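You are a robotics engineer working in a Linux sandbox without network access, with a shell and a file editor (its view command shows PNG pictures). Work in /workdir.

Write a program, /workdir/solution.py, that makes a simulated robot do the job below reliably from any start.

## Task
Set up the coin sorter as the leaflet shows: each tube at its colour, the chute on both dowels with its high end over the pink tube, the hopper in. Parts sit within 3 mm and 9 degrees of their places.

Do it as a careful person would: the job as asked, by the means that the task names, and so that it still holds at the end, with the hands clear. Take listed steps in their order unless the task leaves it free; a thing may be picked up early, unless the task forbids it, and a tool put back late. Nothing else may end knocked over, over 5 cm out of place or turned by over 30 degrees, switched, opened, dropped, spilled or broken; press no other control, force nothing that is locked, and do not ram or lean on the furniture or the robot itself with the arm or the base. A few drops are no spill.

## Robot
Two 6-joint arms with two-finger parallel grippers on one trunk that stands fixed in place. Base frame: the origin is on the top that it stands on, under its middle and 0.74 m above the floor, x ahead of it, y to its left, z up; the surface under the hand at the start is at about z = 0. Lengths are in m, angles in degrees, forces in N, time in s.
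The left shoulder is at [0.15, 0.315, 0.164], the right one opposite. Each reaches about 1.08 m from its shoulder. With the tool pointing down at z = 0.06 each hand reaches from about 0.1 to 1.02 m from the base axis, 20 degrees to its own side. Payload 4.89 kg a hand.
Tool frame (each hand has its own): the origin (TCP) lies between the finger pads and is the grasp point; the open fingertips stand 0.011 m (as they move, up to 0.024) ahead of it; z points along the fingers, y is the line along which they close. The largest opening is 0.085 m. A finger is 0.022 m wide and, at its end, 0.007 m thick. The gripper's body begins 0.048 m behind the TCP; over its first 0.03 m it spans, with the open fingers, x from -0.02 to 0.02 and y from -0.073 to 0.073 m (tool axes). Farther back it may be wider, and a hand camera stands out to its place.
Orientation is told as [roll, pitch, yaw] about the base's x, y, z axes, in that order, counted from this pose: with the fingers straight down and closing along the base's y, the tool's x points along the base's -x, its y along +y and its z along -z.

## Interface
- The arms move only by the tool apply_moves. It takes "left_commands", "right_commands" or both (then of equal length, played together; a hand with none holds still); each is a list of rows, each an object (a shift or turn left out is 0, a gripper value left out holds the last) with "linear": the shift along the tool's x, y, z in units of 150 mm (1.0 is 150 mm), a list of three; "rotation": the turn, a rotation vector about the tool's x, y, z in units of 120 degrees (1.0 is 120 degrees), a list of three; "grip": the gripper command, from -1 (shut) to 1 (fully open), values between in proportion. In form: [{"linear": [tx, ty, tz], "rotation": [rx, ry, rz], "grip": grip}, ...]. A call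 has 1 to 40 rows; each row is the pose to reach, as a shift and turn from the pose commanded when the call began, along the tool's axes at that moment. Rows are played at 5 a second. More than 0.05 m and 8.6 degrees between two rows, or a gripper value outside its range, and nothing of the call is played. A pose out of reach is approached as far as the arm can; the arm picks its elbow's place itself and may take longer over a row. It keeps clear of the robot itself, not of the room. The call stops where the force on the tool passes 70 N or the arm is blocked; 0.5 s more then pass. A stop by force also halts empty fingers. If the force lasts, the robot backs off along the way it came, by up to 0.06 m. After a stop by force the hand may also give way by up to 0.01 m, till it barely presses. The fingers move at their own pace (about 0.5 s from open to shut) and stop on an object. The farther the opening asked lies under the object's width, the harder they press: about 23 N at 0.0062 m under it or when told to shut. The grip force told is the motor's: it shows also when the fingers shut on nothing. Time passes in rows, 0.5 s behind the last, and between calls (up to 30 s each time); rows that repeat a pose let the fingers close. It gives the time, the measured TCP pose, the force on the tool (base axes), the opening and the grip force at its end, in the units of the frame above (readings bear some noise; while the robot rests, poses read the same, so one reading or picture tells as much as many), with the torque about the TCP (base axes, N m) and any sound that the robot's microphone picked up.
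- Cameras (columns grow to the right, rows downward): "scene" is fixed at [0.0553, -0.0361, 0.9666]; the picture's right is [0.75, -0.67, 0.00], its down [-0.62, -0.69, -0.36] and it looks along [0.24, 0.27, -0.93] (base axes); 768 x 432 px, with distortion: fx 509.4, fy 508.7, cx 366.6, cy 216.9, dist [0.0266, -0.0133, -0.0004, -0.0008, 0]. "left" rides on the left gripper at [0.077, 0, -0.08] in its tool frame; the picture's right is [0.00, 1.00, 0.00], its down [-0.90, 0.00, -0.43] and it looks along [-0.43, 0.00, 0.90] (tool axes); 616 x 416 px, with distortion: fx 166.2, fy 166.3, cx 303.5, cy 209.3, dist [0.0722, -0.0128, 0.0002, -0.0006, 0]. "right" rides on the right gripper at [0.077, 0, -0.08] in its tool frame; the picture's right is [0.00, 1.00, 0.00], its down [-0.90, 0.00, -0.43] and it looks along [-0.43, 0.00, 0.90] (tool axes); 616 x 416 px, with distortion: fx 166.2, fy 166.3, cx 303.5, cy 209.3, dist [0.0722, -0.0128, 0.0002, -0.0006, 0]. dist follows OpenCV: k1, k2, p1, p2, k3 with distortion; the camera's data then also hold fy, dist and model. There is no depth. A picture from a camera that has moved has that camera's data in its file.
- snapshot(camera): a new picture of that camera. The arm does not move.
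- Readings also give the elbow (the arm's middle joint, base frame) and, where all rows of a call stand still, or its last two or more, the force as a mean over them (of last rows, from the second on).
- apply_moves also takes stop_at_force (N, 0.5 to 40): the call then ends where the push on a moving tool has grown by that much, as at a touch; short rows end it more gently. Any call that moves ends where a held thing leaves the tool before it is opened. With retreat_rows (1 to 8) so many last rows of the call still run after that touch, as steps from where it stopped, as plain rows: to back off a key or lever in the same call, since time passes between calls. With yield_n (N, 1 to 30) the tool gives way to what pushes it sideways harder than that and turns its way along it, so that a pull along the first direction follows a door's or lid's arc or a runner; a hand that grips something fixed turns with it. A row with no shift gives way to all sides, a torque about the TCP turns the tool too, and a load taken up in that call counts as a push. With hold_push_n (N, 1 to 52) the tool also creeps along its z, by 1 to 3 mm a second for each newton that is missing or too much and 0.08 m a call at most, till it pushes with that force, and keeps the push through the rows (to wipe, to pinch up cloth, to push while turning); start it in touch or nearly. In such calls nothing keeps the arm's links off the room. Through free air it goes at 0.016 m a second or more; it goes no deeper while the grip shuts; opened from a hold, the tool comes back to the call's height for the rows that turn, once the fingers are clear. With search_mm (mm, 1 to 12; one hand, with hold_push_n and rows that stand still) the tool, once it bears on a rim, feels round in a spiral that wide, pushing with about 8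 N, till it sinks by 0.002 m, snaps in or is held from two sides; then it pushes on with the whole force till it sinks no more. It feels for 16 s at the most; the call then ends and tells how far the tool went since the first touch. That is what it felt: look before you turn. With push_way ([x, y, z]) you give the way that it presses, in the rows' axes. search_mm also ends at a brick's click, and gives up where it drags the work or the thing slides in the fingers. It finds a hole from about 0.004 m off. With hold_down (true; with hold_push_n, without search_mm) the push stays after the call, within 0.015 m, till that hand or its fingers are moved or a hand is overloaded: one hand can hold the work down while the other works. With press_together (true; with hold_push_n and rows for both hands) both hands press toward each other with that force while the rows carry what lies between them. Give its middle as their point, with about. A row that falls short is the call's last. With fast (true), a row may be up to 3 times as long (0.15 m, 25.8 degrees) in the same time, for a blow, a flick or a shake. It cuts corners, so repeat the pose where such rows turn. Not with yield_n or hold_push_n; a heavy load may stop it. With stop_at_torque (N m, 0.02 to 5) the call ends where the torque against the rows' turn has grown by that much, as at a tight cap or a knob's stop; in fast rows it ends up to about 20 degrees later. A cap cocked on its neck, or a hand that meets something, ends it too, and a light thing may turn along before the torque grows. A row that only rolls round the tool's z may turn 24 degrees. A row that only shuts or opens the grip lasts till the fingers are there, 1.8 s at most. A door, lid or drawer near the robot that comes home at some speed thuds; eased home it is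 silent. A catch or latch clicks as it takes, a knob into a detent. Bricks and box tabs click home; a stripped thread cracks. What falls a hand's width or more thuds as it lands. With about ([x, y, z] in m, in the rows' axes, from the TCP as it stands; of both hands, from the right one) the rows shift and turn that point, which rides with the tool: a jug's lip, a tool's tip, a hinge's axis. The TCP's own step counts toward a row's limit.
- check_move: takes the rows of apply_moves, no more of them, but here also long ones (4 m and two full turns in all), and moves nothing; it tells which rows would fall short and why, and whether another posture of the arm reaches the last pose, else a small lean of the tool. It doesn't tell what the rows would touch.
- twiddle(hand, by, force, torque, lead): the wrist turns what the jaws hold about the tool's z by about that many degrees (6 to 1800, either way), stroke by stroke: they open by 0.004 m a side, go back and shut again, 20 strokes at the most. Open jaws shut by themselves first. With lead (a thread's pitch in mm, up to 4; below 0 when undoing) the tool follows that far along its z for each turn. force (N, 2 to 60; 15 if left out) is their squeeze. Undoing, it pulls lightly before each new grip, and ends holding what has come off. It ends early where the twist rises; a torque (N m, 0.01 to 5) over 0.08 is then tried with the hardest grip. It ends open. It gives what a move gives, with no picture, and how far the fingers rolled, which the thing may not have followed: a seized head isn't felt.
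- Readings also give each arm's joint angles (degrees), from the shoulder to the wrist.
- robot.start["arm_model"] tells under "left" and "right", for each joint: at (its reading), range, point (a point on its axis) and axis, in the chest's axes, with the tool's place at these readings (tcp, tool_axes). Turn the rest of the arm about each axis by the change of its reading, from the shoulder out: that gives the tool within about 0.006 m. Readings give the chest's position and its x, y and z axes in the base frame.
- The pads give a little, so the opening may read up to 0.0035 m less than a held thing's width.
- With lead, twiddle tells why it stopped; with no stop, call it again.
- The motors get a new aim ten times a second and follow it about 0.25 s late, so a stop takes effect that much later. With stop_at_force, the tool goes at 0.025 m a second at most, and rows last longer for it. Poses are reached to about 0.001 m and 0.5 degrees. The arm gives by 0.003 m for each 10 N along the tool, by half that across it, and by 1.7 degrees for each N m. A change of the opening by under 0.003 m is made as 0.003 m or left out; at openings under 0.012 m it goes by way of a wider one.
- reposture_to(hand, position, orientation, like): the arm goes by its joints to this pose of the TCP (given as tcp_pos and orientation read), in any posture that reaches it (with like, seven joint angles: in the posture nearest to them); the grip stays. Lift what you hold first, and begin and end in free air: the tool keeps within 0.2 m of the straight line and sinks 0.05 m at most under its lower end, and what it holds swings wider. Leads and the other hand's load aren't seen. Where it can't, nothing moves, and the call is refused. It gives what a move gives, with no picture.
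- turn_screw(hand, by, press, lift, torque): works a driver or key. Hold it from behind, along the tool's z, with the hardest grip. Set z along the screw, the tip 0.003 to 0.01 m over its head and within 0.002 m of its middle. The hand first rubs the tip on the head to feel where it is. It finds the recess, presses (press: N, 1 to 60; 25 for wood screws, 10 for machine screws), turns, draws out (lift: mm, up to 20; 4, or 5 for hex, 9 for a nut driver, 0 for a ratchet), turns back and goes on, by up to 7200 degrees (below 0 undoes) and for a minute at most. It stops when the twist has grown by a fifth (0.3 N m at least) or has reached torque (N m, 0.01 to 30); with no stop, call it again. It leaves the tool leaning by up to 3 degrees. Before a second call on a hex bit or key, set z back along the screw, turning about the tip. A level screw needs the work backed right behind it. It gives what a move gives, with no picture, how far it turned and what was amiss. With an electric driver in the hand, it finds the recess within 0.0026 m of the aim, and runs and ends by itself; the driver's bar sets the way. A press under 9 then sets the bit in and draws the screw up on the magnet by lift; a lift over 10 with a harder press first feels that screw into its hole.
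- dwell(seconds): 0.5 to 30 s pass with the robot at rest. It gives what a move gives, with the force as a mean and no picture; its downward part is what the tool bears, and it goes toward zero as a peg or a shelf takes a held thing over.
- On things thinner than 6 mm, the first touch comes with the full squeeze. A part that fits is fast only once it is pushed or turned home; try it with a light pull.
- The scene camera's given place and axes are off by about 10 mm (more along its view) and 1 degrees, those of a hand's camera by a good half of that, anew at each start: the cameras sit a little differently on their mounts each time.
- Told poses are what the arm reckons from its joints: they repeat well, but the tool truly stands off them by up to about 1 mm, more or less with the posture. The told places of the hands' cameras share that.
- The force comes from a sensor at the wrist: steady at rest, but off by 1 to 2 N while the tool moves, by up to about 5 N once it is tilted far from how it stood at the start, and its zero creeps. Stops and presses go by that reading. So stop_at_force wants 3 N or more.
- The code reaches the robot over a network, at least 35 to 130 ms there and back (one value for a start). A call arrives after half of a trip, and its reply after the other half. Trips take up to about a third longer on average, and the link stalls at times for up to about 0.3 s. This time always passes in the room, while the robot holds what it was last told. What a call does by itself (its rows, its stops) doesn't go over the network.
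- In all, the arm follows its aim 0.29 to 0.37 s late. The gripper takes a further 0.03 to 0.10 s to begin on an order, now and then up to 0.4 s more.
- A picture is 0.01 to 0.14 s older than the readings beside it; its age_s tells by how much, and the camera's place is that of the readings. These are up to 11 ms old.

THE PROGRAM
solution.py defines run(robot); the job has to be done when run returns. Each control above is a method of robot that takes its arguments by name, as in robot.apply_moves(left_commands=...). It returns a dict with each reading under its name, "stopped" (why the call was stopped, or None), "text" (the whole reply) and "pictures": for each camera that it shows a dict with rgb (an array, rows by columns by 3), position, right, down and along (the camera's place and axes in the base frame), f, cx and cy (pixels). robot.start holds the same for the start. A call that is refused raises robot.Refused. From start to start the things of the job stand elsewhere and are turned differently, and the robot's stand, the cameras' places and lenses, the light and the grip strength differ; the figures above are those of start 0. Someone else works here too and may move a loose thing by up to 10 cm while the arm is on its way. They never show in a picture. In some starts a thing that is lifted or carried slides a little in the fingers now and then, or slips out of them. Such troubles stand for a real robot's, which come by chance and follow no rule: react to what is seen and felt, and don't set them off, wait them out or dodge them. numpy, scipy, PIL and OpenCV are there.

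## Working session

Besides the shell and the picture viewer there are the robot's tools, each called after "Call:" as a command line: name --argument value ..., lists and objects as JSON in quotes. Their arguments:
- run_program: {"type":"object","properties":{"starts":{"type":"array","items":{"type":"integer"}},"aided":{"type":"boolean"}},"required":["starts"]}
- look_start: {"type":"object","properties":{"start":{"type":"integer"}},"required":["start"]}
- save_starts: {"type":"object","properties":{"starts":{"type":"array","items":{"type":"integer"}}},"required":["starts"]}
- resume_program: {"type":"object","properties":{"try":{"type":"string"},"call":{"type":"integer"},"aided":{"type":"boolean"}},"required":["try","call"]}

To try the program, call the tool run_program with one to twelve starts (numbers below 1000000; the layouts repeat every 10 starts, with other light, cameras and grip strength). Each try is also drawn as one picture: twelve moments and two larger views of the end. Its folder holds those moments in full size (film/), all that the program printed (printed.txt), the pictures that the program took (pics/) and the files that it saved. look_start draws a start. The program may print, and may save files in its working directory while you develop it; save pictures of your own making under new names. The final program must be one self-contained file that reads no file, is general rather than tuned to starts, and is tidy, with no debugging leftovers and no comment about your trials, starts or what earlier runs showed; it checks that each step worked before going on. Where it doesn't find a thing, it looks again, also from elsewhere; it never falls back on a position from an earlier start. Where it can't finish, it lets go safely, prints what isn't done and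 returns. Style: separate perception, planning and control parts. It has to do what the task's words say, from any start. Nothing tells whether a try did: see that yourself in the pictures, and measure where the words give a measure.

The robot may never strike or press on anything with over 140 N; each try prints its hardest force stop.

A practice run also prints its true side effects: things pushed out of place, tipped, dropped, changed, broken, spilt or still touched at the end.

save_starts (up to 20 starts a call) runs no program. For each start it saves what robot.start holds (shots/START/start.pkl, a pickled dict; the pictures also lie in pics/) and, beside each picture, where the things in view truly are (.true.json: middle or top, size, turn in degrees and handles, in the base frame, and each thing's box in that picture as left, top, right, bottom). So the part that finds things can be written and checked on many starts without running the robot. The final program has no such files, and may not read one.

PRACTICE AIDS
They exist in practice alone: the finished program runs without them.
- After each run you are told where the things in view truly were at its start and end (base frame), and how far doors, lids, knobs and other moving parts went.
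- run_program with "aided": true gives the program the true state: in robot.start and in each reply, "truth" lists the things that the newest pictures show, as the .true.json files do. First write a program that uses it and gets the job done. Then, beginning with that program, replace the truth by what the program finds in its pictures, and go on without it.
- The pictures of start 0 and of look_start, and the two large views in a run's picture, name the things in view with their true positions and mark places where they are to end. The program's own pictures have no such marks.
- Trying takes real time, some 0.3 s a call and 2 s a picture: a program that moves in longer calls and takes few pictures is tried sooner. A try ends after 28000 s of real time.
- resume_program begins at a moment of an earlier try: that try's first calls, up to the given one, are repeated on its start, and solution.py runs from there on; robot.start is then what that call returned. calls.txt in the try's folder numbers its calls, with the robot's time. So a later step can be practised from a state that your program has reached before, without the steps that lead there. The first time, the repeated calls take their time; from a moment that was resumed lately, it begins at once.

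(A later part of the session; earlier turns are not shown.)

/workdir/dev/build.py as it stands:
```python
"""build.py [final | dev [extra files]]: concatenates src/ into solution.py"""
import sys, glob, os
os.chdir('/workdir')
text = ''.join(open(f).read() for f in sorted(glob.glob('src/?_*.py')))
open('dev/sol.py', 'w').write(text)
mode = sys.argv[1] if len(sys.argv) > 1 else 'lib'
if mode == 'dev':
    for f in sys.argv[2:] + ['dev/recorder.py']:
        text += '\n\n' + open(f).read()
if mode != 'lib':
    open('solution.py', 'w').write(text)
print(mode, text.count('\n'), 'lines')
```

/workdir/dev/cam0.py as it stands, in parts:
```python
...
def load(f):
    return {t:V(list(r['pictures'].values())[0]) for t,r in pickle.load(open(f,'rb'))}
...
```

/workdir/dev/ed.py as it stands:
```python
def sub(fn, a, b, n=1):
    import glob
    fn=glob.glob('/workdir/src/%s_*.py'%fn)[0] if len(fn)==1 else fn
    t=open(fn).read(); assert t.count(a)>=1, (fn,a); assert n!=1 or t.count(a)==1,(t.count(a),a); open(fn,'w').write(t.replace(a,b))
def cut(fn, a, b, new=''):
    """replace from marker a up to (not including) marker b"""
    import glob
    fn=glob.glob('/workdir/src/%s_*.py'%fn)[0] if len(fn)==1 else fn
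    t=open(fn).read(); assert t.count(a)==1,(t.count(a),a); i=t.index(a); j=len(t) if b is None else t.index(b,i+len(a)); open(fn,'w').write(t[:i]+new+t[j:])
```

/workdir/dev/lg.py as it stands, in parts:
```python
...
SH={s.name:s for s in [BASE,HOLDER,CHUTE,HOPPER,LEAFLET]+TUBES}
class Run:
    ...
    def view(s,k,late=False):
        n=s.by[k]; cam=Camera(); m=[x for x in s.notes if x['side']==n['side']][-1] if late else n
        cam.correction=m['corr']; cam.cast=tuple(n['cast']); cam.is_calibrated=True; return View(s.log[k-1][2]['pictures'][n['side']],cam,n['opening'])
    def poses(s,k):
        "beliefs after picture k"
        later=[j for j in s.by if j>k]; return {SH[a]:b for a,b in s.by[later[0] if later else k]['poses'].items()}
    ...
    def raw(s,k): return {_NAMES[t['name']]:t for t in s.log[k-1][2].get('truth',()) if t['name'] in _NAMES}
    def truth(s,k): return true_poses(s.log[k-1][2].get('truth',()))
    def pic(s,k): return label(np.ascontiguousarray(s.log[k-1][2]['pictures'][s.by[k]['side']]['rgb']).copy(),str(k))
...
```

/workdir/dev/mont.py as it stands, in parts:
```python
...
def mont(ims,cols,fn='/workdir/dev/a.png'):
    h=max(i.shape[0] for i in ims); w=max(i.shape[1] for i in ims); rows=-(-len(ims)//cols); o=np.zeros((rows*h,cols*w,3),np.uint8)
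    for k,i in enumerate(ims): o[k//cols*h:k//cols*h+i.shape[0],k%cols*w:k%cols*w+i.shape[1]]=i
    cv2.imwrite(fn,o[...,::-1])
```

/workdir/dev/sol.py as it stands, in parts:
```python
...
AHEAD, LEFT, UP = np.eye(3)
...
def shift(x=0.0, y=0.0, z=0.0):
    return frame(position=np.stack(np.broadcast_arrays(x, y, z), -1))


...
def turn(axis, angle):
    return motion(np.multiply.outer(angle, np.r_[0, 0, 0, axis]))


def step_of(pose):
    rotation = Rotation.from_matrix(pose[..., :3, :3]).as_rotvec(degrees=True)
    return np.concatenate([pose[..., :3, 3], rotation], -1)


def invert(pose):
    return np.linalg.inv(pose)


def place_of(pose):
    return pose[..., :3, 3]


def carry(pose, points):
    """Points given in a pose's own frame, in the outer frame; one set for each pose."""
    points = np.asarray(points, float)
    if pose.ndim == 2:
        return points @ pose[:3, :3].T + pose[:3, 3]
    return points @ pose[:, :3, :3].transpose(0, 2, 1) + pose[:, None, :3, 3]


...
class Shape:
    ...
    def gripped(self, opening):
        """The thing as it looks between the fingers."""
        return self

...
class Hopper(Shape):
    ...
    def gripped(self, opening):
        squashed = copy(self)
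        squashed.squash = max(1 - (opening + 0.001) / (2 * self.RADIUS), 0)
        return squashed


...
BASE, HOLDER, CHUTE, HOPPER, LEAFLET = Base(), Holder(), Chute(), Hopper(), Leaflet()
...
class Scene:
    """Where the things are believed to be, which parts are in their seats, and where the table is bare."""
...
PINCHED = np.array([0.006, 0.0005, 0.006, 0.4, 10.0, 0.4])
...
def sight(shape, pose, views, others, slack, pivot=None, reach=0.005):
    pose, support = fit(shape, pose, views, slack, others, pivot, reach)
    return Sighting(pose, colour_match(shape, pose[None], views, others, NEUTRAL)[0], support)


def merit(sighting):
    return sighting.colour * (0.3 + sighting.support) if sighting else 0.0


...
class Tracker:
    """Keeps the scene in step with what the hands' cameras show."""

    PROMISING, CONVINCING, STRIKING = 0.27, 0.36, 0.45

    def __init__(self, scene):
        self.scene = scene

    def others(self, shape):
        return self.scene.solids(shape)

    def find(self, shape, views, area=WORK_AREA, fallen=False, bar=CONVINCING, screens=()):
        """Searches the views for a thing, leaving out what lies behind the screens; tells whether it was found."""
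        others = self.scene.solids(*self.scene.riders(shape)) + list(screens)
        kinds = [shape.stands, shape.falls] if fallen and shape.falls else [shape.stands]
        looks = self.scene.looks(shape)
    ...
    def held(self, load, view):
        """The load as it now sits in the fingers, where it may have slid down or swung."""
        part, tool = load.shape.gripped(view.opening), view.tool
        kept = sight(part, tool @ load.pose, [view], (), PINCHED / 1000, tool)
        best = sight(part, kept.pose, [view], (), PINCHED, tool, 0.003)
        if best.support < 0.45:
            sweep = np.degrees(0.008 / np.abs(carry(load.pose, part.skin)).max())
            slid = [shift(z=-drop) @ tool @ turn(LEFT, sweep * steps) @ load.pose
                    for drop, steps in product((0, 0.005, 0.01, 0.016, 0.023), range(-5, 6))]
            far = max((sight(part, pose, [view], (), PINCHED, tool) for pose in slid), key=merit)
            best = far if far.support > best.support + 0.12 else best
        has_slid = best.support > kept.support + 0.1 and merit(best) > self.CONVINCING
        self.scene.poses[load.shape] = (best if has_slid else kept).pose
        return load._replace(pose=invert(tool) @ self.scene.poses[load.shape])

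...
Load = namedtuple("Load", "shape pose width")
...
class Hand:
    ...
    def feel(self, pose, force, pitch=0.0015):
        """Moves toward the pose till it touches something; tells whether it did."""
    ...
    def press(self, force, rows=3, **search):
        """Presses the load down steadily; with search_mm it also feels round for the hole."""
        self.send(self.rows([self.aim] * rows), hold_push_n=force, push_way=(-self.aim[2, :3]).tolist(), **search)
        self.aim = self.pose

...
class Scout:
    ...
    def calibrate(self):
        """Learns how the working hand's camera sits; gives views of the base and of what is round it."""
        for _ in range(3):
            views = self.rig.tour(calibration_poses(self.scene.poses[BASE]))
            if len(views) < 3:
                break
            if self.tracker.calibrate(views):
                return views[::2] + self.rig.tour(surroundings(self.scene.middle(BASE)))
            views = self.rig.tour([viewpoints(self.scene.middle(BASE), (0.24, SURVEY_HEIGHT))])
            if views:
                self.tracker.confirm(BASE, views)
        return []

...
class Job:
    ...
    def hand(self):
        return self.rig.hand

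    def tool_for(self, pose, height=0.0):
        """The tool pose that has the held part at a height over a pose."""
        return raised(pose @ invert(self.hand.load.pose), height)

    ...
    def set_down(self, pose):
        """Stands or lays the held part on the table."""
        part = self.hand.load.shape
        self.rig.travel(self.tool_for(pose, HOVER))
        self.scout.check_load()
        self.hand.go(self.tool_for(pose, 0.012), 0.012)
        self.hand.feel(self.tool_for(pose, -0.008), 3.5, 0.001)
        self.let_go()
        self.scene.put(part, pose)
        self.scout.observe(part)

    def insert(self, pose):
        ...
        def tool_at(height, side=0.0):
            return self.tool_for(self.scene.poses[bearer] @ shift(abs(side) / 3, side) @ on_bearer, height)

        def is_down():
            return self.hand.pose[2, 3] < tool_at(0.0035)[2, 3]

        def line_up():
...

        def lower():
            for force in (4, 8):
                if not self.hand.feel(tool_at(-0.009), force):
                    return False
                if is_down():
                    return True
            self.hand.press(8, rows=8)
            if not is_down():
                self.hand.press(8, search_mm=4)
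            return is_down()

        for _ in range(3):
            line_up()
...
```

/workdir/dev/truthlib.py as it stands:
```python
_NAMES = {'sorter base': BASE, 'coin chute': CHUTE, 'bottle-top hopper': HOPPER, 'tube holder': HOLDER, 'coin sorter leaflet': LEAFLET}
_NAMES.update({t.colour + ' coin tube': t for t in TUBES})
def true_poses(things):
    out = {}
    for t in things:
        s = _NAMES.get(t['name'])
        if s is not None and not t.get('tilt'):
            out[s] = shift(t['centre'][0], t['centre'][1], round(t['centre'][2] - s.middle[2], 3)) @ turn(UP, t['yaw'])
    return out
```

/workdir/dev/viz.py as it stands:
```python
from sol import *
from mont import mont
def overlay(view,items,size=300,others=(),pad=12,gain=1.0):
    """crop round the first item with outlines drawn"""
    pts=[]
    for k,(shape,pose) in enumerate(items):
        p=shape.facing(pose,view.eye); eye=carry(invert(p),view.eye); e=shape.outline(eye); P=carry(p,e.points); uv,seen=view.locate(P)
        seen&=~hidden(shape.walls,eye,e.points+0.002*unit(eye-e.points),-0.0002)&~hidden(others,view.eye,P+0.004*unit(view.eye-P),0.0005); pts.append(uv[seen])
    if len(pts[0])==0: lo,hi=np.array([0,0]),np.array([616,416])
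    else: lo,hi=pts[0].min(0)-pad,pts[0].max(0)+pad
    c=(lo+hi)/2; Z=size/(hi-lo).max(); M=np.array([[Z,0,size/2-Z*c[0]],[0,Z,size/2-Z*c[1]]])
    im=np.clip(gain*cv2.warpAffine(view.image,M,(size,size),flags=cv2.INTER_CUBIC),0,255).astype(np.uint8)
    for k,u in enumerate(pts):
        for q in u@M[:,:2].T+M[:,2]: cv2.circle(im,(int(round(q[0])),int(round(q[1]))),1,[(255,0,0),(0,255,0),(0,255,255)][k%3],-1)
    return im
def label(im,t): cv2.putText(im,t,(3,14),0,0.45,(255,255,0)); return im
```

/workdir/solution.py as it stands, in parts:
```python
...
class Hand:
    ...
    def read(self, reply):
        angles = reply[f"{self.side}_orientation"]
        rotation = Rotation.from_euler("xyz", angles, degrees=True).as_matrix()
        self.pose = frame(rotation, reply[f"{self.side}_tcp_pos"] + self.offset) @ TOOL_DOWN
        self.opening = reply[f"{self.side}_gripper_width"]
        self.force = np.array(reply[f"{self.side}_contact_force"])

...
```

```bash
cd /workdir/dev && python - <<'E'
from lg import *
r=Run('030_start76')
for k in (264,268):
    v=r.view(k); t=r.truth(k); 
    print(k, np.round(step_of(invert(v.tool)@t[HOPPER])*[1000,1000,1000,1,1,1],1), r.raw(k)[HOPPER] if HOPPER in r.raw(k) else r.raw(k).keys())
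    print(' bel', np.round(step_of(invert(v.tool)@r.poses(k)[HOPPER])*[1000,1000,1000,1,1,1],1), v.opening)
mont([r.pic(264),r.pic(268)],2)
for i in range(260,270): print(i+1, r.log[i][0], str(r.log[i][2].get('stopped')), r.log[i][2].get('left_contact_force'), r.log[i][2].get('left_gripper_width'))
E
```

```text
264 [ 12.5  -0.5  49.7 175.4 -20.7 -23.1] {'name': 'bottle-top hopper', 'centre': [0.078, 0.241, 0.091], 'size': [0.058, 0.058, 0.055], 'yaw': -76.0, 'tilt': 0, 'foot_top_z': [0.064, 0.119]}
 bel [  12.1    0.    49.4   -0.  -165.1   -0. ] 0.0532Traceback (most recent call last):
  File "<stdin>", line 5, in <module>
KeyError: <sol.Hopper object at 0x7fdf6f378d70>
```

View /workdir/dev/a.png

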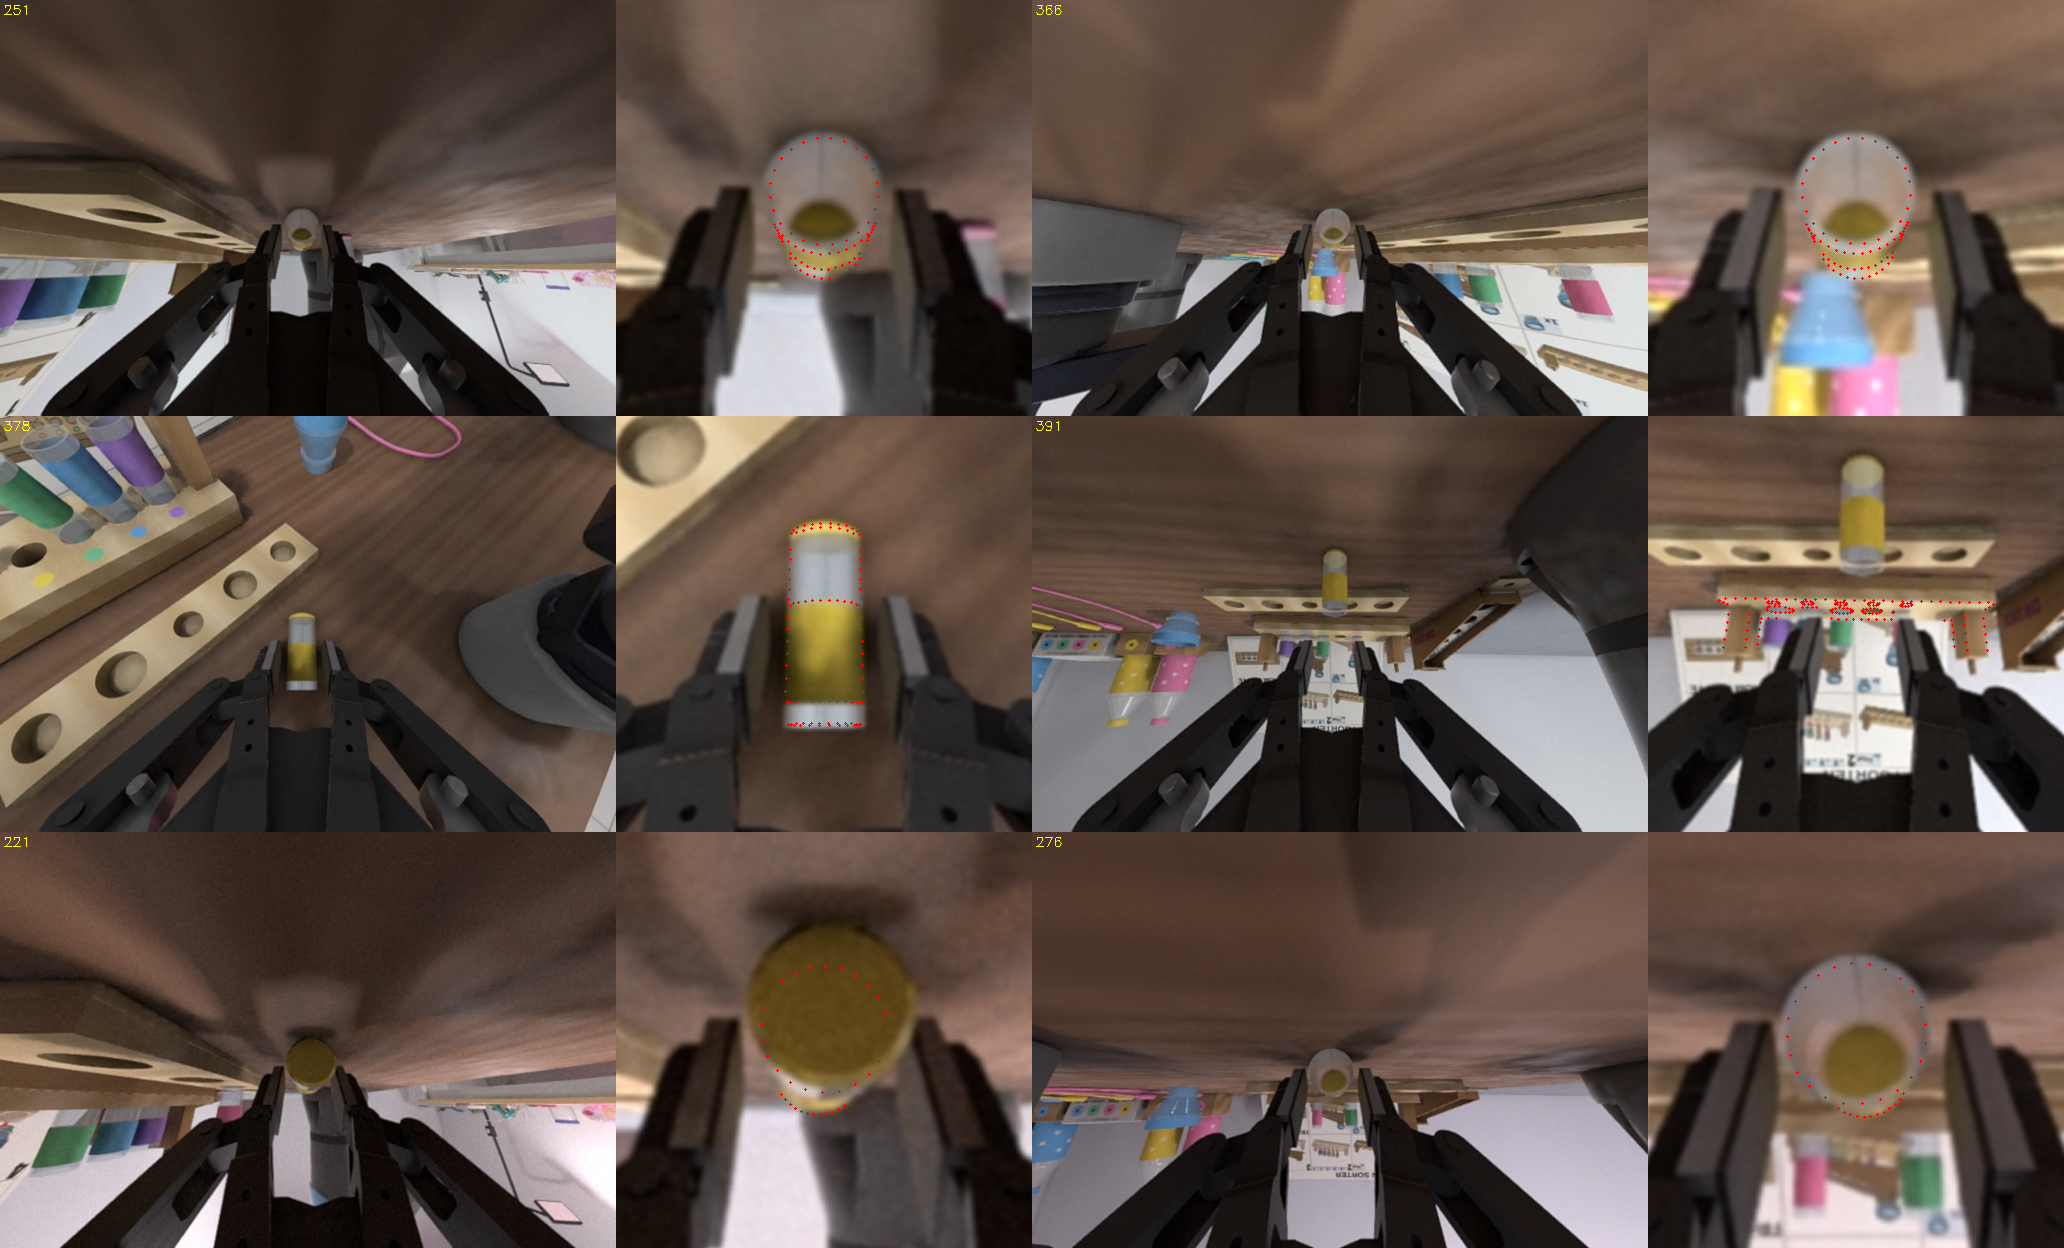

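```bash
cd /workdir/dev && python - <<'E'
from lg import *
r=Run('030_start76')
for k in (264,268,272):
    v=r.view(k); t=r.truth(k); 
    print(k, r.raw(k).get(HOPPER), np.round(place_of(v.tool),4))
    print(' bel', np.round(step_of(invert(v.tool)@r.poses(k)[HOPPER])*[1000,1000,1000,1,1,1],1), v.opening, np.round(place_of(r.poses(k)[HOPPER]),4))
def crop(k): return cv2.resize(r.pic(k)[130:400,170:440],None,fx=2.5,fy=2.5,interpolation=cv2.INTER_CUBIC)
mont([crop(264),crop(268)],2)
for i in range(260,270): print(i+1, r.log[i][0], str(r.log[i][2].get('stopped')), r.log[i][2].get('left_contact_force'), r.log[i][2].get('left_gripper_width'))
E
```

```text
264 {'name': 'bottle-top hopper', 'centre': [0.078, 0.241, 0.091], 'size': [0.058, 0.058, 0.055], 'yaw': -76.0, 'tilt': 0, 'foot_top_z': [0.064, 0.119]} [0.0773 0.2402 0.1153]
 bel [  12.1    0.    49.4   -0.  -165.1   -0. ] 0.0532 [0.0775 0.2413 0.0644]
268 {'name': 'bottle-top hopper', 'centre': [0.422, 0.472, 0.279], 'size': [0.058, 0.058, 0.055], 'yaw': -78.0, 'tilt': 5, 'foot_top_z': [0.248, 0.309]} [0.4217 0.4794 0.2801]
 bel [  12.1    0.    49.4   -0.  -165.1   -0. ] 0.0524 [0.4216 0.4803 0.2292]
272 {'name': 'bottle-top hopper', 'centre': [0.421, 0.47, 0.235], 'size': [0.058, 0.058, 0.055], 'yaw': -77.0, 'tilt': 5, 'foot_top_z': [0.204, 0.266]} [0.4212 0.4781 0.2363]
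 bel [  12.1    0.    49.4   -0.  -165.1   -0. ] 0.0524 [0.4217 0.4789 0.1854]
261 apply_moves None [-1.5, 0.3, 3.3] 0.0532
262 apply_moves None [-1.5, 0.4, 3.5] 0.0532
263 apply_moves None [-0.8, 0.6, 0.2] 0.0532
264 snapshot None None None
265 check_move None None None
266 apply_moves None [-0.9, -0.1, -0.2] 0.0524
267 apply_moves None [-1.3, 0.0, -0.3] 0.0524
268 snapshot None None None
269 check_move None None None
270 apply_moves None [-1.2, 0.2, 0.0] 0.0524
```

View /workdir/dev/a.png

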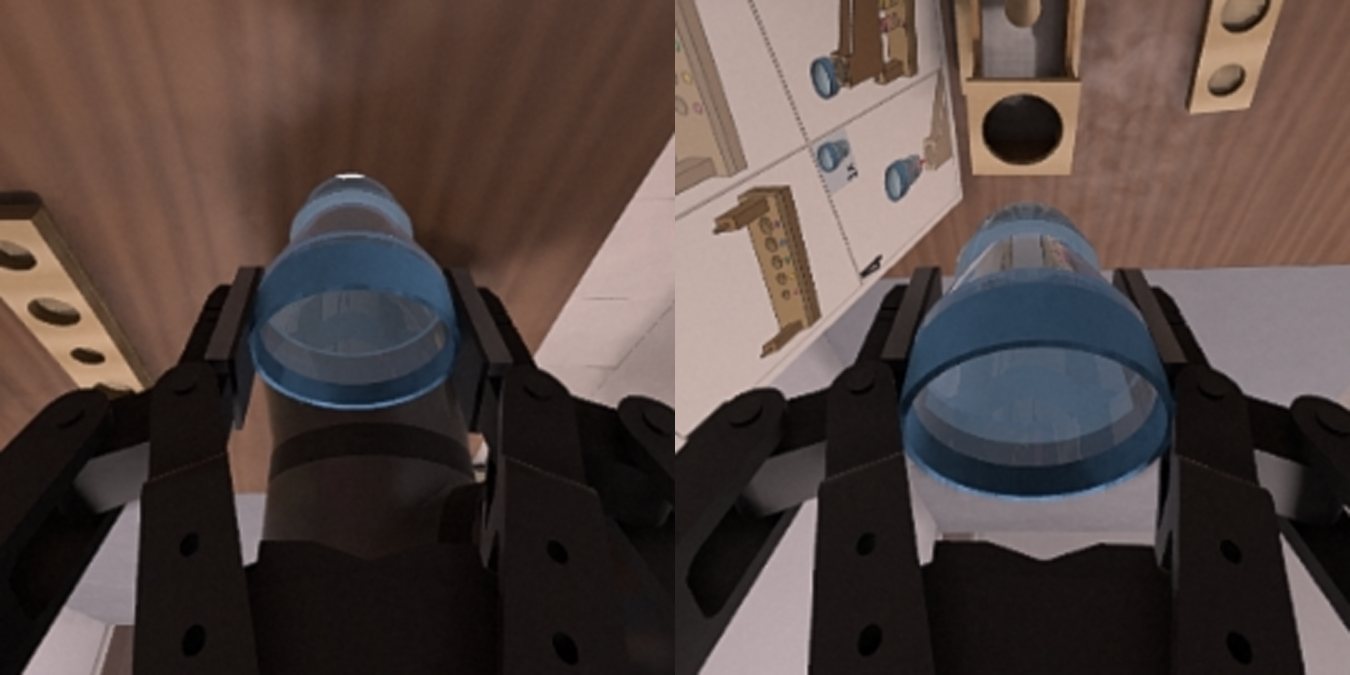

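```bash
cd /workdir/dev && python - <<'E'
from ed import *
cut('c','''        """The load as it now sits in the fingers''','''        has_slid = ''','''        """The load as it now sits in the fingers, where it may have swung, slid down or been squeezed up."""
        part, tool = load.shape.gripped(view.opening), view.tool
        kept = sight(part, tool @ load.pose, [view], (), PINCHED / 1000, tool)
        best = sight(part, kept.pose, [view], (), PINCHED, tool, 0.003)
        sweep = np.degrees(0.008 / np.abs(carry(load.pose, part.skin)).max())
        for enough, rises in self.SLIDES:
            if best.support < enough:
                slid = [shift(z=rise) @ tool @ turn(LEFT, sweep * steps) @ load.pose
                        for rise, steps in product(rises, range(-5, 6))]
                far = max((sight(part, pose, [view], (), PINCHED, tool) for pose in slid), key=merit)
                best = far if far.support > best.support + 0.12 else best
''')
sub('c','''    PROMISING, CONVINCING, STRIKING = 0.27, 0.36, 0.45
''','''    PROMISING, CONVINCING, STRIKING = 0.27, 0.36, 0.45

    # The heights at which a load is sought while less than that share of its outline has been found.
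    SLIDES = ((0.45, (0, -0.005, -0.01, -0.016, -0.023)), (0.2, (0.006, 0.013, 0.02, 0.027, -0.03, -0.038, -0.046)))
''')
sub('f','self.hand.feel(self.tool_for(pose, -0.008), 3.5, 0.001)','self.hand.feel(self.tool_for(pose, -0.03), 3.5, 0.001)')
cut('f','        def lower():','        for _ in range(3):\n            line_up()','''        def lower():
            for force in (4, 8):
                if not self.hand.feel(tool_at(-0.009), force):
                    return False
                if not is_down() and force == 4:
                    self.hand.press(8, rows=8)
                if is_down():
                    return True
            self.hand.press(8, search_mm=4)
            return is_down()

''')
E
grep -n "press\|feel\|stop_at_force\|hold_push" /workdir/runs/030_start7[0-7]/trace.txt | grep -i "hold_push" -B2 -A1 | cut -c1-210 | head -70
```

```text
/workdir/runs/030_start70/trace.txt:123:   [273] t479 left {'stop_at_force': 4} [0.3872, 0.2159, 0.1427] F [0.1, -0.6, 0.7] w 0.0437 stopped in row 5 (left hand): the force on the tool changed  []
/workdir/runs/030_start70/trace.txt:124:   [274] t480 left {'stop_at_force': 8} [0.3872, 0.2159, 0.1425] F [0.0, -0.1, 1.3] w 0.0437 stopped in row 4 (left hand): the force on the tool changed  []
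/workdir/runs/030_start70/trace.txt:125:   [275] t482 left {'hold_push_n': 8} [0.3875, 0.2158, 0.1425] F [0.8, 1.5, 7.9] w 0.0437  []
/workdir/runs/030_start70/trace.txt:126:   [276] t487 left {'hold_push_n': 8, 'search_mm': 4} [0.3876, 0.2135, 0.1244] F [0.5, -1.0, 0.3] w 0.0437 stopped in row 3 (left hand): it sank and bears again, or is []
/workdir/runs/030_start70/trace.txt:132:   [285] t501 left {'stop_at_force': 5} [0.2666, -0.1074, 0.0502] F [0.8, -0.6, 0.0] w 0.0703  []
--
/workdir/runs/030_start71/trace.txt:27:   [118] t258 right {'stop_at_force': 4} [0.3425, 0.109, 0.084] F [-0.9, 0.5, -0.6] w 0.03 stopped in row 6 (right hand): the force on the tool changed []
/workdir/runs/030_start71/trace.txt:28:   [119] t260 right {'stop_at_force': 8} [0.3429, 0.1091, 0.0828] F [-0.9, 0.4, 0.5] w 0.03 stopped in row 5 (right hand): the force on the tool changed []
/workdir/runs/030_start71/trace.txt:29:   [120] t262 right {'hold_push_n': 8} [0.343, 0.1088, 0.0827] F [-3.4, -1.0, 7.6] w 0.03  []
/workdir/runs/030_start71/trace.txt:30:   [121] t266 right {'hold_push_n': 8, 'search_mm': 4} [0.3429, 0.109, 0.0736] F [-0.7, -0.5, 1.0] w 0.03 stopped in row 3 (right hand): it sank and bears again, or i []
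/workdir/runs/030_start71/trace.txt:36:   [129] t279 right {'stop_at_force': 5} [0.0625, 0.212, 0.0545] F [-0.5, -0.2, -0.1] w 0.0408  []
--
/workdir/runs/030_start71/trace.txt:59:   [170] t337 right {'stop_at_force': 4} [0.3476, 0.1819, 0.0844] F [-1.3, -1.0, 0.2] w 0.0252 stopped in row 6 (right hand): the force on the tool changed []
/workdir/runs/030_start71/trace.txt:60:   [171] t339 right {'stop_at_force': 8} [0.3474, 0.1816, 0.0838] F [-1.3, -0.6, -1.1] w 0.0252 stopped in row 4 (right hand): the force on the tool changed []
/workdir/runs/030_start71/trace.txt:61:   [172] t341 right {'hold_push_n': 8} [0.3476, 0.1818, 0.0739] F [-4.6, -1.1, 7.6] w 0.0252  []
/workdir/runs/030_start71/trace.txt:67:   [180] t354 right {'stop_at_force': 5} [0.2409, -0.0174, 0.0552] F [-0.8, -0.5, 0.3] w 0.036  []
/workdir/runs/030_start71/trace.txt:75:   [195] t374 right {'stop_at_force': 4} [0.3501, 0.2189, 0.084] F [-1.4, -0.4, 0.5] w 0.0228 stopped in row 7 (right hand): the force on the tool changed []
/workdir/runs/030_start71/trace.txt:76:   [196] t375 right {'stop_at_force': 8} [0.35, 0.219, 0.0837] F [-1.7, -0.7, -0.9] w 0.0228 stopped in row 4 (right hand): the force on the tool changed []
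/workdir/runs/030_start71/trace.txt:77:   [197] t378 right {'hold_push_n': 8} [0.3503, 0.2192, 0.0733] F [-4.1, -3.9, 8.3] w 0.0228  []
/workdir/runs/030_start71/trace.txt:83:   [205] t391 right {'stop_at_force': 5} [0.1364, 0.1083, 0.0548] F [-0.9, -0.3, -0.2] w 0.0336  []
--
/workdir/runs/030_start71/trace.txt:111:   [256] t471 left {'stop_at_force': 4} [0.3486, 0.2257, 0.1487] F [-0.5, -0.7, 1.7] w 0.0432 stopped in row 7 (left hand): the force on the tool changed  []
/workdir/runs/030_start71/trace.txt:112:   [257] t472 left {'stop_at_force': 8} [0.3497, 0.2253, 0.1476] F [0.5, -1.3, 0.5] w 0.0432 stopped in row 5 (left hand): the force on the tool changed  []
/workdir/runs/030_start71/trace.txt:113:   [258] t475 left {'hold_push_n': 8} [0.3495, 0.2251, 0.141] F [1.4, -3.0, 2.0] w 0.0432  []
/workdir/runs/030_start71/trace.txt:114:   [259] t482 left {'hold_push_n': 8, 'search_mm': 4} [0.3495, 0.2246, 0.1312] F [0.4, -0.1, 0.7] w 0.0432 stopped in row 3 (left hand): it sank and bears again, or is []
/workdir/runs/030_start71/trace.txt:120:   [268] t496 left {'stop_at_force': 5} [0.357, -0.0197, 0.0498] F [-0.3, -0.1, 1.6] w 0.0701  []
--
/workdir/runs/030_start72/trace.txt:27:   [118] t258 right {'stop_at_force': 4} [0.3936, 0.1058, 0.0835] F [-0.3, 1.3, 1.3] w 0.0292 stopped in row 6 (right hand): the force on the tool changed []
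/workdir/runs/030_start72/trace.txt:28:   [119] t259 right {'stop_at_force': 8} [0.3935, 0.1057, 0.0834] F [-0.6, 1.8, 0.7] w 0.0292 stopped in row 5 (right hand): the force on the tool changed []
/workdir/runs/030_start72/trace.txt:29:   [120] t262 right {'hold_push_n': 8} [0.3934, 0.1056, 0.0809] F [-1.0, 4.5, 1.7] w 0.0292  []
/workdir/runs/030_start72/trace.txt:30:   [121] t275 right {'hold_push_n': 8, 'search_mm': 4} [0.3932, 0.0967, 0.0726] F [7.0, 2.3, 8.3] w 0.0292  []
/workdir/runs/030_start72/trace.txt:39:   [137] t302 right {'stop_at_force': 5} [0.1267, 0.0766, 0.0544] F [-0.1, 0.2, 0.4] w 0.0394  []
--
/workdir/runs/030_start72/trace.txt:75:   [199] t391 right {'stop_at_force': 4} [0.3625, 0.2009, 0.0844] F [0.6, -0.3, 1.1] w 0.0228 stopped in row 6 (right hand): the force on the tool changed []
/workdir/runs/030_start72/trace.txt:76:   [200] t392 right {'stop_at_force': 8} [0.3628, 0.2003, 0.0837] F [0.5, -0.9, 1.5] w 0.0228 stopped in row 5 (right hand): the force on the tool changed []
/workdir/runs/030_start72/trace.txt:77:   [201] t394 right {'hold_push_n': 8} [0.3628, 0.2003, 0.0753] F [0.5, -0.3, 1.1] w 0.0228  []
/workdir/runs/030_start72/trace.txt:83:   [209] t407 right {'stop_at_force': 5} [0.1243, 0.1624, 0.0544] F [-0.1, 0.3, 0.9] w 0.0337  []
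/workdir/runs/030_start72/trace.txt:91:   [225] t427 right {'stop_at_force': 4} [0.3524, 0.2336, 0.0841] F [-0.6, 1.4, 1.1] w 0.0204 stopped in row 6 (right hand): the force on the tool changed []
/workdir/runs/030_start72/trace.txt:92:   [226] t429 right {'stop_at_force': 8} [0.3521, 0.2337, 0.0839] F [0.3, 2.3, 1.8] w 0.0204 stopped in row 6 (right hand): the force on the tool changed []
/workdir/runs/030_start72/trace.txt:93:   [227] t431 right {'hold_push_n': 8} [0.352, 0.2335, 0.0837] F [-0.3, 4.1, 6.7] w 0.0204  []
/workdir/runs/030_start72/trace.txt:94:   [228] t435 right {'hold_push_n': 8, 'search_mm': 4} [0.3523, 0.2347, 0.0728] F [0.3, -0.2, 3.5] w 0.0204 stopped in row 3 (right hand): it sank and bears again, or i []
/workdir/runs/030_start72/trace.txt:106:   [247] t467 left {'stop_at_force': 5} [0.3209, 0.453, 0.0422] F [0.3, -0.1, -0.2] w 0.0544  []
--
/workdir/runs/030_start73/trace.txt:85:   [220] t424 right {'stop_at_force': 4} [0.3443, 0.1528, 0.085] F [-0.2, 0.5, 0.2] w 0.0224 stopped in row 5 (right hand): the force on the tool changed []
/workdir/runs/030_start73/trace.txt:86:   [221] t425 right {'stop_at_force': 8} [0.3442, 0.1526, 0.0848] F [-0.4, 0.1, 0.4] w 0.0224 stopped in row 5 (right hand): the force on the tool changed []
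/workdir/runs/030_start73/trace.txt:87:   [222] t428 right {'hold_push_n': 8} [0.3443, 0.1526, 0.0774] F [-2.3, -1.0, 1.0] w 0.0224  []
/workdir/runs/030_start73/trace.txt:88:   [223] t445 right {'hold_push_n': 8, 'search_mm': 4} [0.3482, 0.1445, 0.0737] F [-1.9, 8.1, 6.1] w 0.0224  []
/workdir/runs/030_start73/trace.txt:96:   [239] t471 right {'stop_at_force': 5} [0.2017, 0.1785, 0.0601] F [0.3, 0.9, 0.2] w 0.0323  []
--
/workdir/runs/030_start74/trace.txt:42:   [135] t275 right {'stop_at_force': 4} [0.345, 0.3281, 0.0825] F [0.0, -0.5, 0.5] w 0.027 stopped in row 5 (right hand): the force on the tool changed []
/workdir/runs/030_start74/trace.txt:43:   [136] t276 right {'stop_at_force': 8} [0.3452, 0.3278, 0.0822] F [0.4, -0.6, 0.7] w 0.027 stopped in row 5 (right hand): the force on the tool changed []
/workdir/runs/030_start74/trace.txt:44:   [137] t279 right {'hold_push_n': 8} [0.3454, 0.3276, 0.0817] F [0.1, -4.6, 8.0] w 0.027  []
/workdir/runs/030_start74/trace.txt:45:   [138] t281 right {'hold_push_n': 8, 'search_mm': 4} [0.3455, 0.3258, 0.0708] F [0.3, 0.3, 0.8] w 0.027 stopped in row 3 (right hand): it sank and bears again, or i []
/workdir/runs/030_start74/trace.txt:55:   [152] t300 right {'stop_at_force': 5} [0.1898, 0.4745, 0.0544] F [0.5, -0.5, 0.2] w 0.0361  []
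/workdir/runs/030_start74/trace.txt:63:   [168] t321 right {'stop_at_force': 4} [0.3543, 0.2966, 0.0838] F [-0.5, -0.2, 0.3] w 0.0251 stopped in row 5 (right hand): the force on the tool changed []
/workdir/runs/030_start74/trace.txt:64:   [169] t322 right {'stop_at_force': 8} [0.3547, 0.2962, 0.0836] F [-0.6, -0.6, 0.3] w 0.0251 stopped in row 5 (right hand): the force on the tool changed []
/workdir/runs/030_start74/trace.txt:65:   [170] t325 right {'hold_push_n': 8} [0.354, 0.2962, 0.0807] F [0.0, -2.9, 1.2] w 0.0251  []
/workdir/runs/030_start74/trace.txt:66:   [171] t339 right {'hold_push_n': 8, 'search_mm': 4} [0.356, 0.2862, 0.0726] F [1.7, 9.0, 7.8] w 0.0251  []
/workdir/runs/030_start74/trace.txt:74:   [187] t363 right {'stop_at_force': 5} [0.2272, 0.0564, 0.0541] F [-0.2, -0.1, -0.1] w 0.0338  []
--
/workdir/runs/030_start74/trace.txt:96:   [226] t412 right {'stop_at_force': 4} [0.3769, 0.2164, 0.0845] F [-0.3, -0.2, 0.3] w 0.0205 stopped in row 5 (right hand): the force on the tool changed []
/workdir/runs/030_start74/trace.txt:97:   [227] t414 right {'stop_at_force': 8} [0.3768, 0.2162, 0.0843] F [-0.6, -0.4, 0.4] w 0.0205 stopped in row 5 (right hand): the force on the tool changed []
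/workdir/runs/030_start74/trace.txt:98:   [228] t416 right {'hold_push_n': 8} [0.377, 0.216, 0.0837] F [-3.2, -3.6, 7.1] w 0.0205  []
/workdir/runs/030_start74/trace.txt:99:   [229] t419 right {'hold_push_n': 8, 'search_mm': 4} [0.3764, 0.214, 0.073] F [0.0, 0.3, 0.6] w 0.0205 stopped in row 3 (right hand): it sank and bears again, or i []
/workdir/runs/030_start74/trace.txt:111:   [250] t460 left {'stop_at_force': 5} [0.3446, 0.4932, 0.0403] F [-0.9, 0.8, 0.2] w 0.0543  []
--
/workdir/runs/030_start74/trace.txt:133:   [291] t522 left {'stop_at_force': 4} [0.3895, 0.1749, 0.2266] F [-0.9, 0.5, 0.2] w 0.0532 stopped in row 6 (left hand): the force on the tool changed  []
/workdir/runs/030_start74/trace.txt:134:   [292] t524 left {'stop_at_force': 8} [0.3896, 0.1752, 0.2259] F [-1.0, 0.9, 2.0] w 0.0532 stopped in row 4 (left hand): the force on the tool changed  []
/workdir/runs/030_start74/trace.txt:135:   [293] t526 left {'hold_push_n': 8} [0.3892, 0.1748, 0.2131] F [-0.5, 0.5, 6.8] w 0.0536  []
/workdir/runs/030_start75/trace.txt:19:   [101] t230 right {'stop_at_force': 5} [0.1503, 0.2922, 0.0554] F [-0.2, -0.2, -0.2] w 0.0408  []
```

```bash
cd /workdir/dev && python - <<'E'
from ed import *
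cut('f','        def lower():','        for _ in range(3):\n            line_up()','''        def lower():
            for force, easing in ((4, {"rows": 8}), (8, {"search_mm": 4})):
                if not self.hand.feel(tool_at(-0.009), force):
                    return False
                if not is_down():
                    self.hand.press(8, **easing)
                if is_down():
                    return True
            return False

''')
E
python build.py && cat > t_held.py <<'E'
from lg import *
import time
def run(name, only_low=True):
    r=Run(name)
    for k,n in sorted(r.by.items()):
        if not n.get('load'): continue
        yield r,k,n
for name in sys.argv[1:]:
    for r,k,n in run(name):
        print(k, n['load'] if k==0 else type(n['load']), end=' ')
        break
E
python t_held.py 030_start76; grep -n "load" recorder.py debug.py | head -20
```

```text
lib 1971 lines
80 <class 'tuple'> debug.py:19:        _notes.append(dict(i=len(self.robot.log) - 1, side=self.side, opening=self.opening, load=self.load and (self.load.shape.name, self.load.pose),
debug.py:35:    def held(self, load, view, *a, **k):
debug.py:36:        r = h0(self, load, view, *a, **k); s = _sight(load.shape, view.tool @ r.pose, [view], (), STANDING / 100)
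debug.py:37:        print('   [%d] held' % view.n, load.shape.name, desc(load.shape, s), 'slid', (step_of(r.pose @ invert(load.pose)) * [1e3, 1e3, 1e3, 1, 1, 1]).round(1)[[0, 2, 4]]); return r
debug.py:62:        p = self.hand.load.shape
debug.py:63:        try: print('   let go', p.name, 'over seat %.1f' % (1000 * ((self.hand.pose @ self.hand.load.pose)[2, 3] - self.scene.seat(p)[2, 3])))
debug.py:74:                hands={h.side: dict(aim=h.aim, pose=h.pose, offset=h.offset, opening=h.opening, cam=dict(vars(h.camera)), load=h.load and (h.load.shape.name,) + tuple(h.load[1:])) for h in (j.rig.hand, j.rig.idle)})
debug.py:85:        start, log, notes = pickle.load(open(glob.glob('/workdir/runs/%s*/log.pkl' % name)[0], 'rb'))
debug.py:95:        h.load = d['load'] and Load(_SH[d['load'][0]], *d['load'][1:])
```

```bash
cd /workdir/dev && cat > t_held.py <<'E'
from lg import *
import time,os
for d in sorted(sum((glob.glob('/workdir/runs/%s*'%a) for a in sys.argv[1:]),[])):
    name=os.path.basename(d)
    try: r=Run(name)
    except Exception as e: print(name,'no log'); continue
    cnt=0
    for k,n in sorted(r.by.items()):
        if not n.get('load'): continue
        sh=SH[n['load'][0]]; load=Load(sh,n['load'][1],0.03); v=r.view(k); v.camera.sharpness=n.get('sharp',0.9)
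        out=[]
        for slides in (Tracker.SLIDES[:1],Tracker.SLIDES):
            tr=Tracker(Scene()); tr.SLIDES=slides; t=time.time(); l=tr.held(load,v); out.append((l,time.time()-t))
            s=sight(sh.gripped(v.opening),v.tool@l.pose,[v],(),PINCHED/1000,v.tool)
            if s.support>=0.2 and len(out)==1: break
        cnt+=1
        if len(out)>1:
            c=r.raw(k).get(sh,{}).get('centre')
            print(name,k,sh.name,'s%.2f m%.2f'%(s.support,merit(s)),*[np.round(1000*(carry(v.tool@l.pose,sh.middle)-c),1) if c else np.round(1000*place_of(l.pose),1) for l,_ in out],'%.1fs'%out[1][1],flush=True)
    print(name,cnt,flush=True)
E
(timeout 560 python t_held.py 030 > h1.txt 2>&1 &  timeout 560 python t_held.py 029 > h2.txt 2>&1; wait); cat h1.txt h2.txt
```

```text
030_start70 23
030_start71 21
030_start72 21
030_start73 22
030_start74 21
030_start75 21
030_start76 268 hopper s0.43 m0.56 [ -0.3   8.4 -22.3] [-0.9  1.4  3. ] 1.4s
030_start76 272 hopper s0.45 m0.59 [  0.5   9.  -22.1] [-0.3  1.9  2.5] 1.4s
030_start76 277 hopper s0.41 m0.54 [ -0.    8.9 -22.1] [-0.8  1.7  3.2] 1.4s
030_start76 280 hopper s0.44 m0.57 [  0.7   8.7 -22.1] [-0.1  1.7  3.1] 1.4s
030_start76 289 hopper s0.40 m0.55 [  0.1   8.9 -22.3] [-0.6  1.8  2.1] 1.4s
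030_start76 292 hopper s0.43 m0.56 [  0.4   8.4 -21.6] [-0.1  1.4  3.6] 1.4s
030_start76 296 hopper s0.45 m0.58 [  0.3   8.8 -22. ] [-0.4  1.7  2.6] 1.4s
030_start76 301 hopper s0.39 m0.54 [  0.6   8.4 -22. ] [-0.   1.5  3.1] 1.4s
030_start76 307 hopper s0.38 m0.52 [  8.3   0.7 -21.7] [0.8 0.8 3.6] 1.4s
030_start76 36
030_start77 24
029_start60 21
029_start61 22
029_start62 21
029_start63 21
029_start64 21
029_start65 21
029_start66 21
029_start67 21
029_start68 29
029_start69 21
```

```bash
cd /workdir && python dev/build.py final && cp solution.py dev/final_031.py && python -c "import ast;ast.parse(open('solution.py').read())" && awk 'length>120' solution.py | wc -l; grep -n "open(\|pickle\|truth\|BIAS" solution.py; python -m pyflakes solution.py 2>&1 | head; head -40 solution.py
```

```text
final 1971 lines
0
python3.13: No module named pyflakes
"""Sets up the coin sorter: five tubes at their colours, the chute on its dowels, the hopper in.

The file has these parts: geometry, models, perception, planning, control and the job itself.
Poses are 4 x 4 matrices in the base frame, lengths are in metres and angles in degrees.
"""
from collections import Counter, namedtuple
from copy import copy
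from functools import cached_property, lru_cache
from itertools import islice, product

import cv2
import numpy as np
from scipy.spatial import ConvexHull
from scipy.spatial.transform import Rotation

# ======================================================================================
# Geometry
# ======================================================================================

AHEAD, LEFT, UP = np.eye(3)
TOOL_DOWN = np.diag([-1.0, 1.0, -1.0, 1.0])


def frame(rotation=np.eye(3), position=(0, 0, 0)):
    rotation, position = np.asarray(rotation, float), np.asarray(position, float)
    pose = np.zeros(np.broadcast_shapes(rotation.shape[:-2], position.shape[:-1]) + (4, 4))
    pose[..., :3, :3], pose[..., :3, 3], pose[..., 3, 3] = rotation, position, 1
    return pose


def shift(x=0.0, y=0.0, z=0.0):
    return frame(position=np.stack(np.broadcast_arrays(x, y, z), -1))


def motion(step):
    """The pose of a shift and a rotation vector, given as six numbers (or rows of six)."""
    step = np.asarray(step, float)
    return frame(Rotation.from_rotvec(step[..., 3:], degrees=True).as_matrix(), step[..., :3])
```

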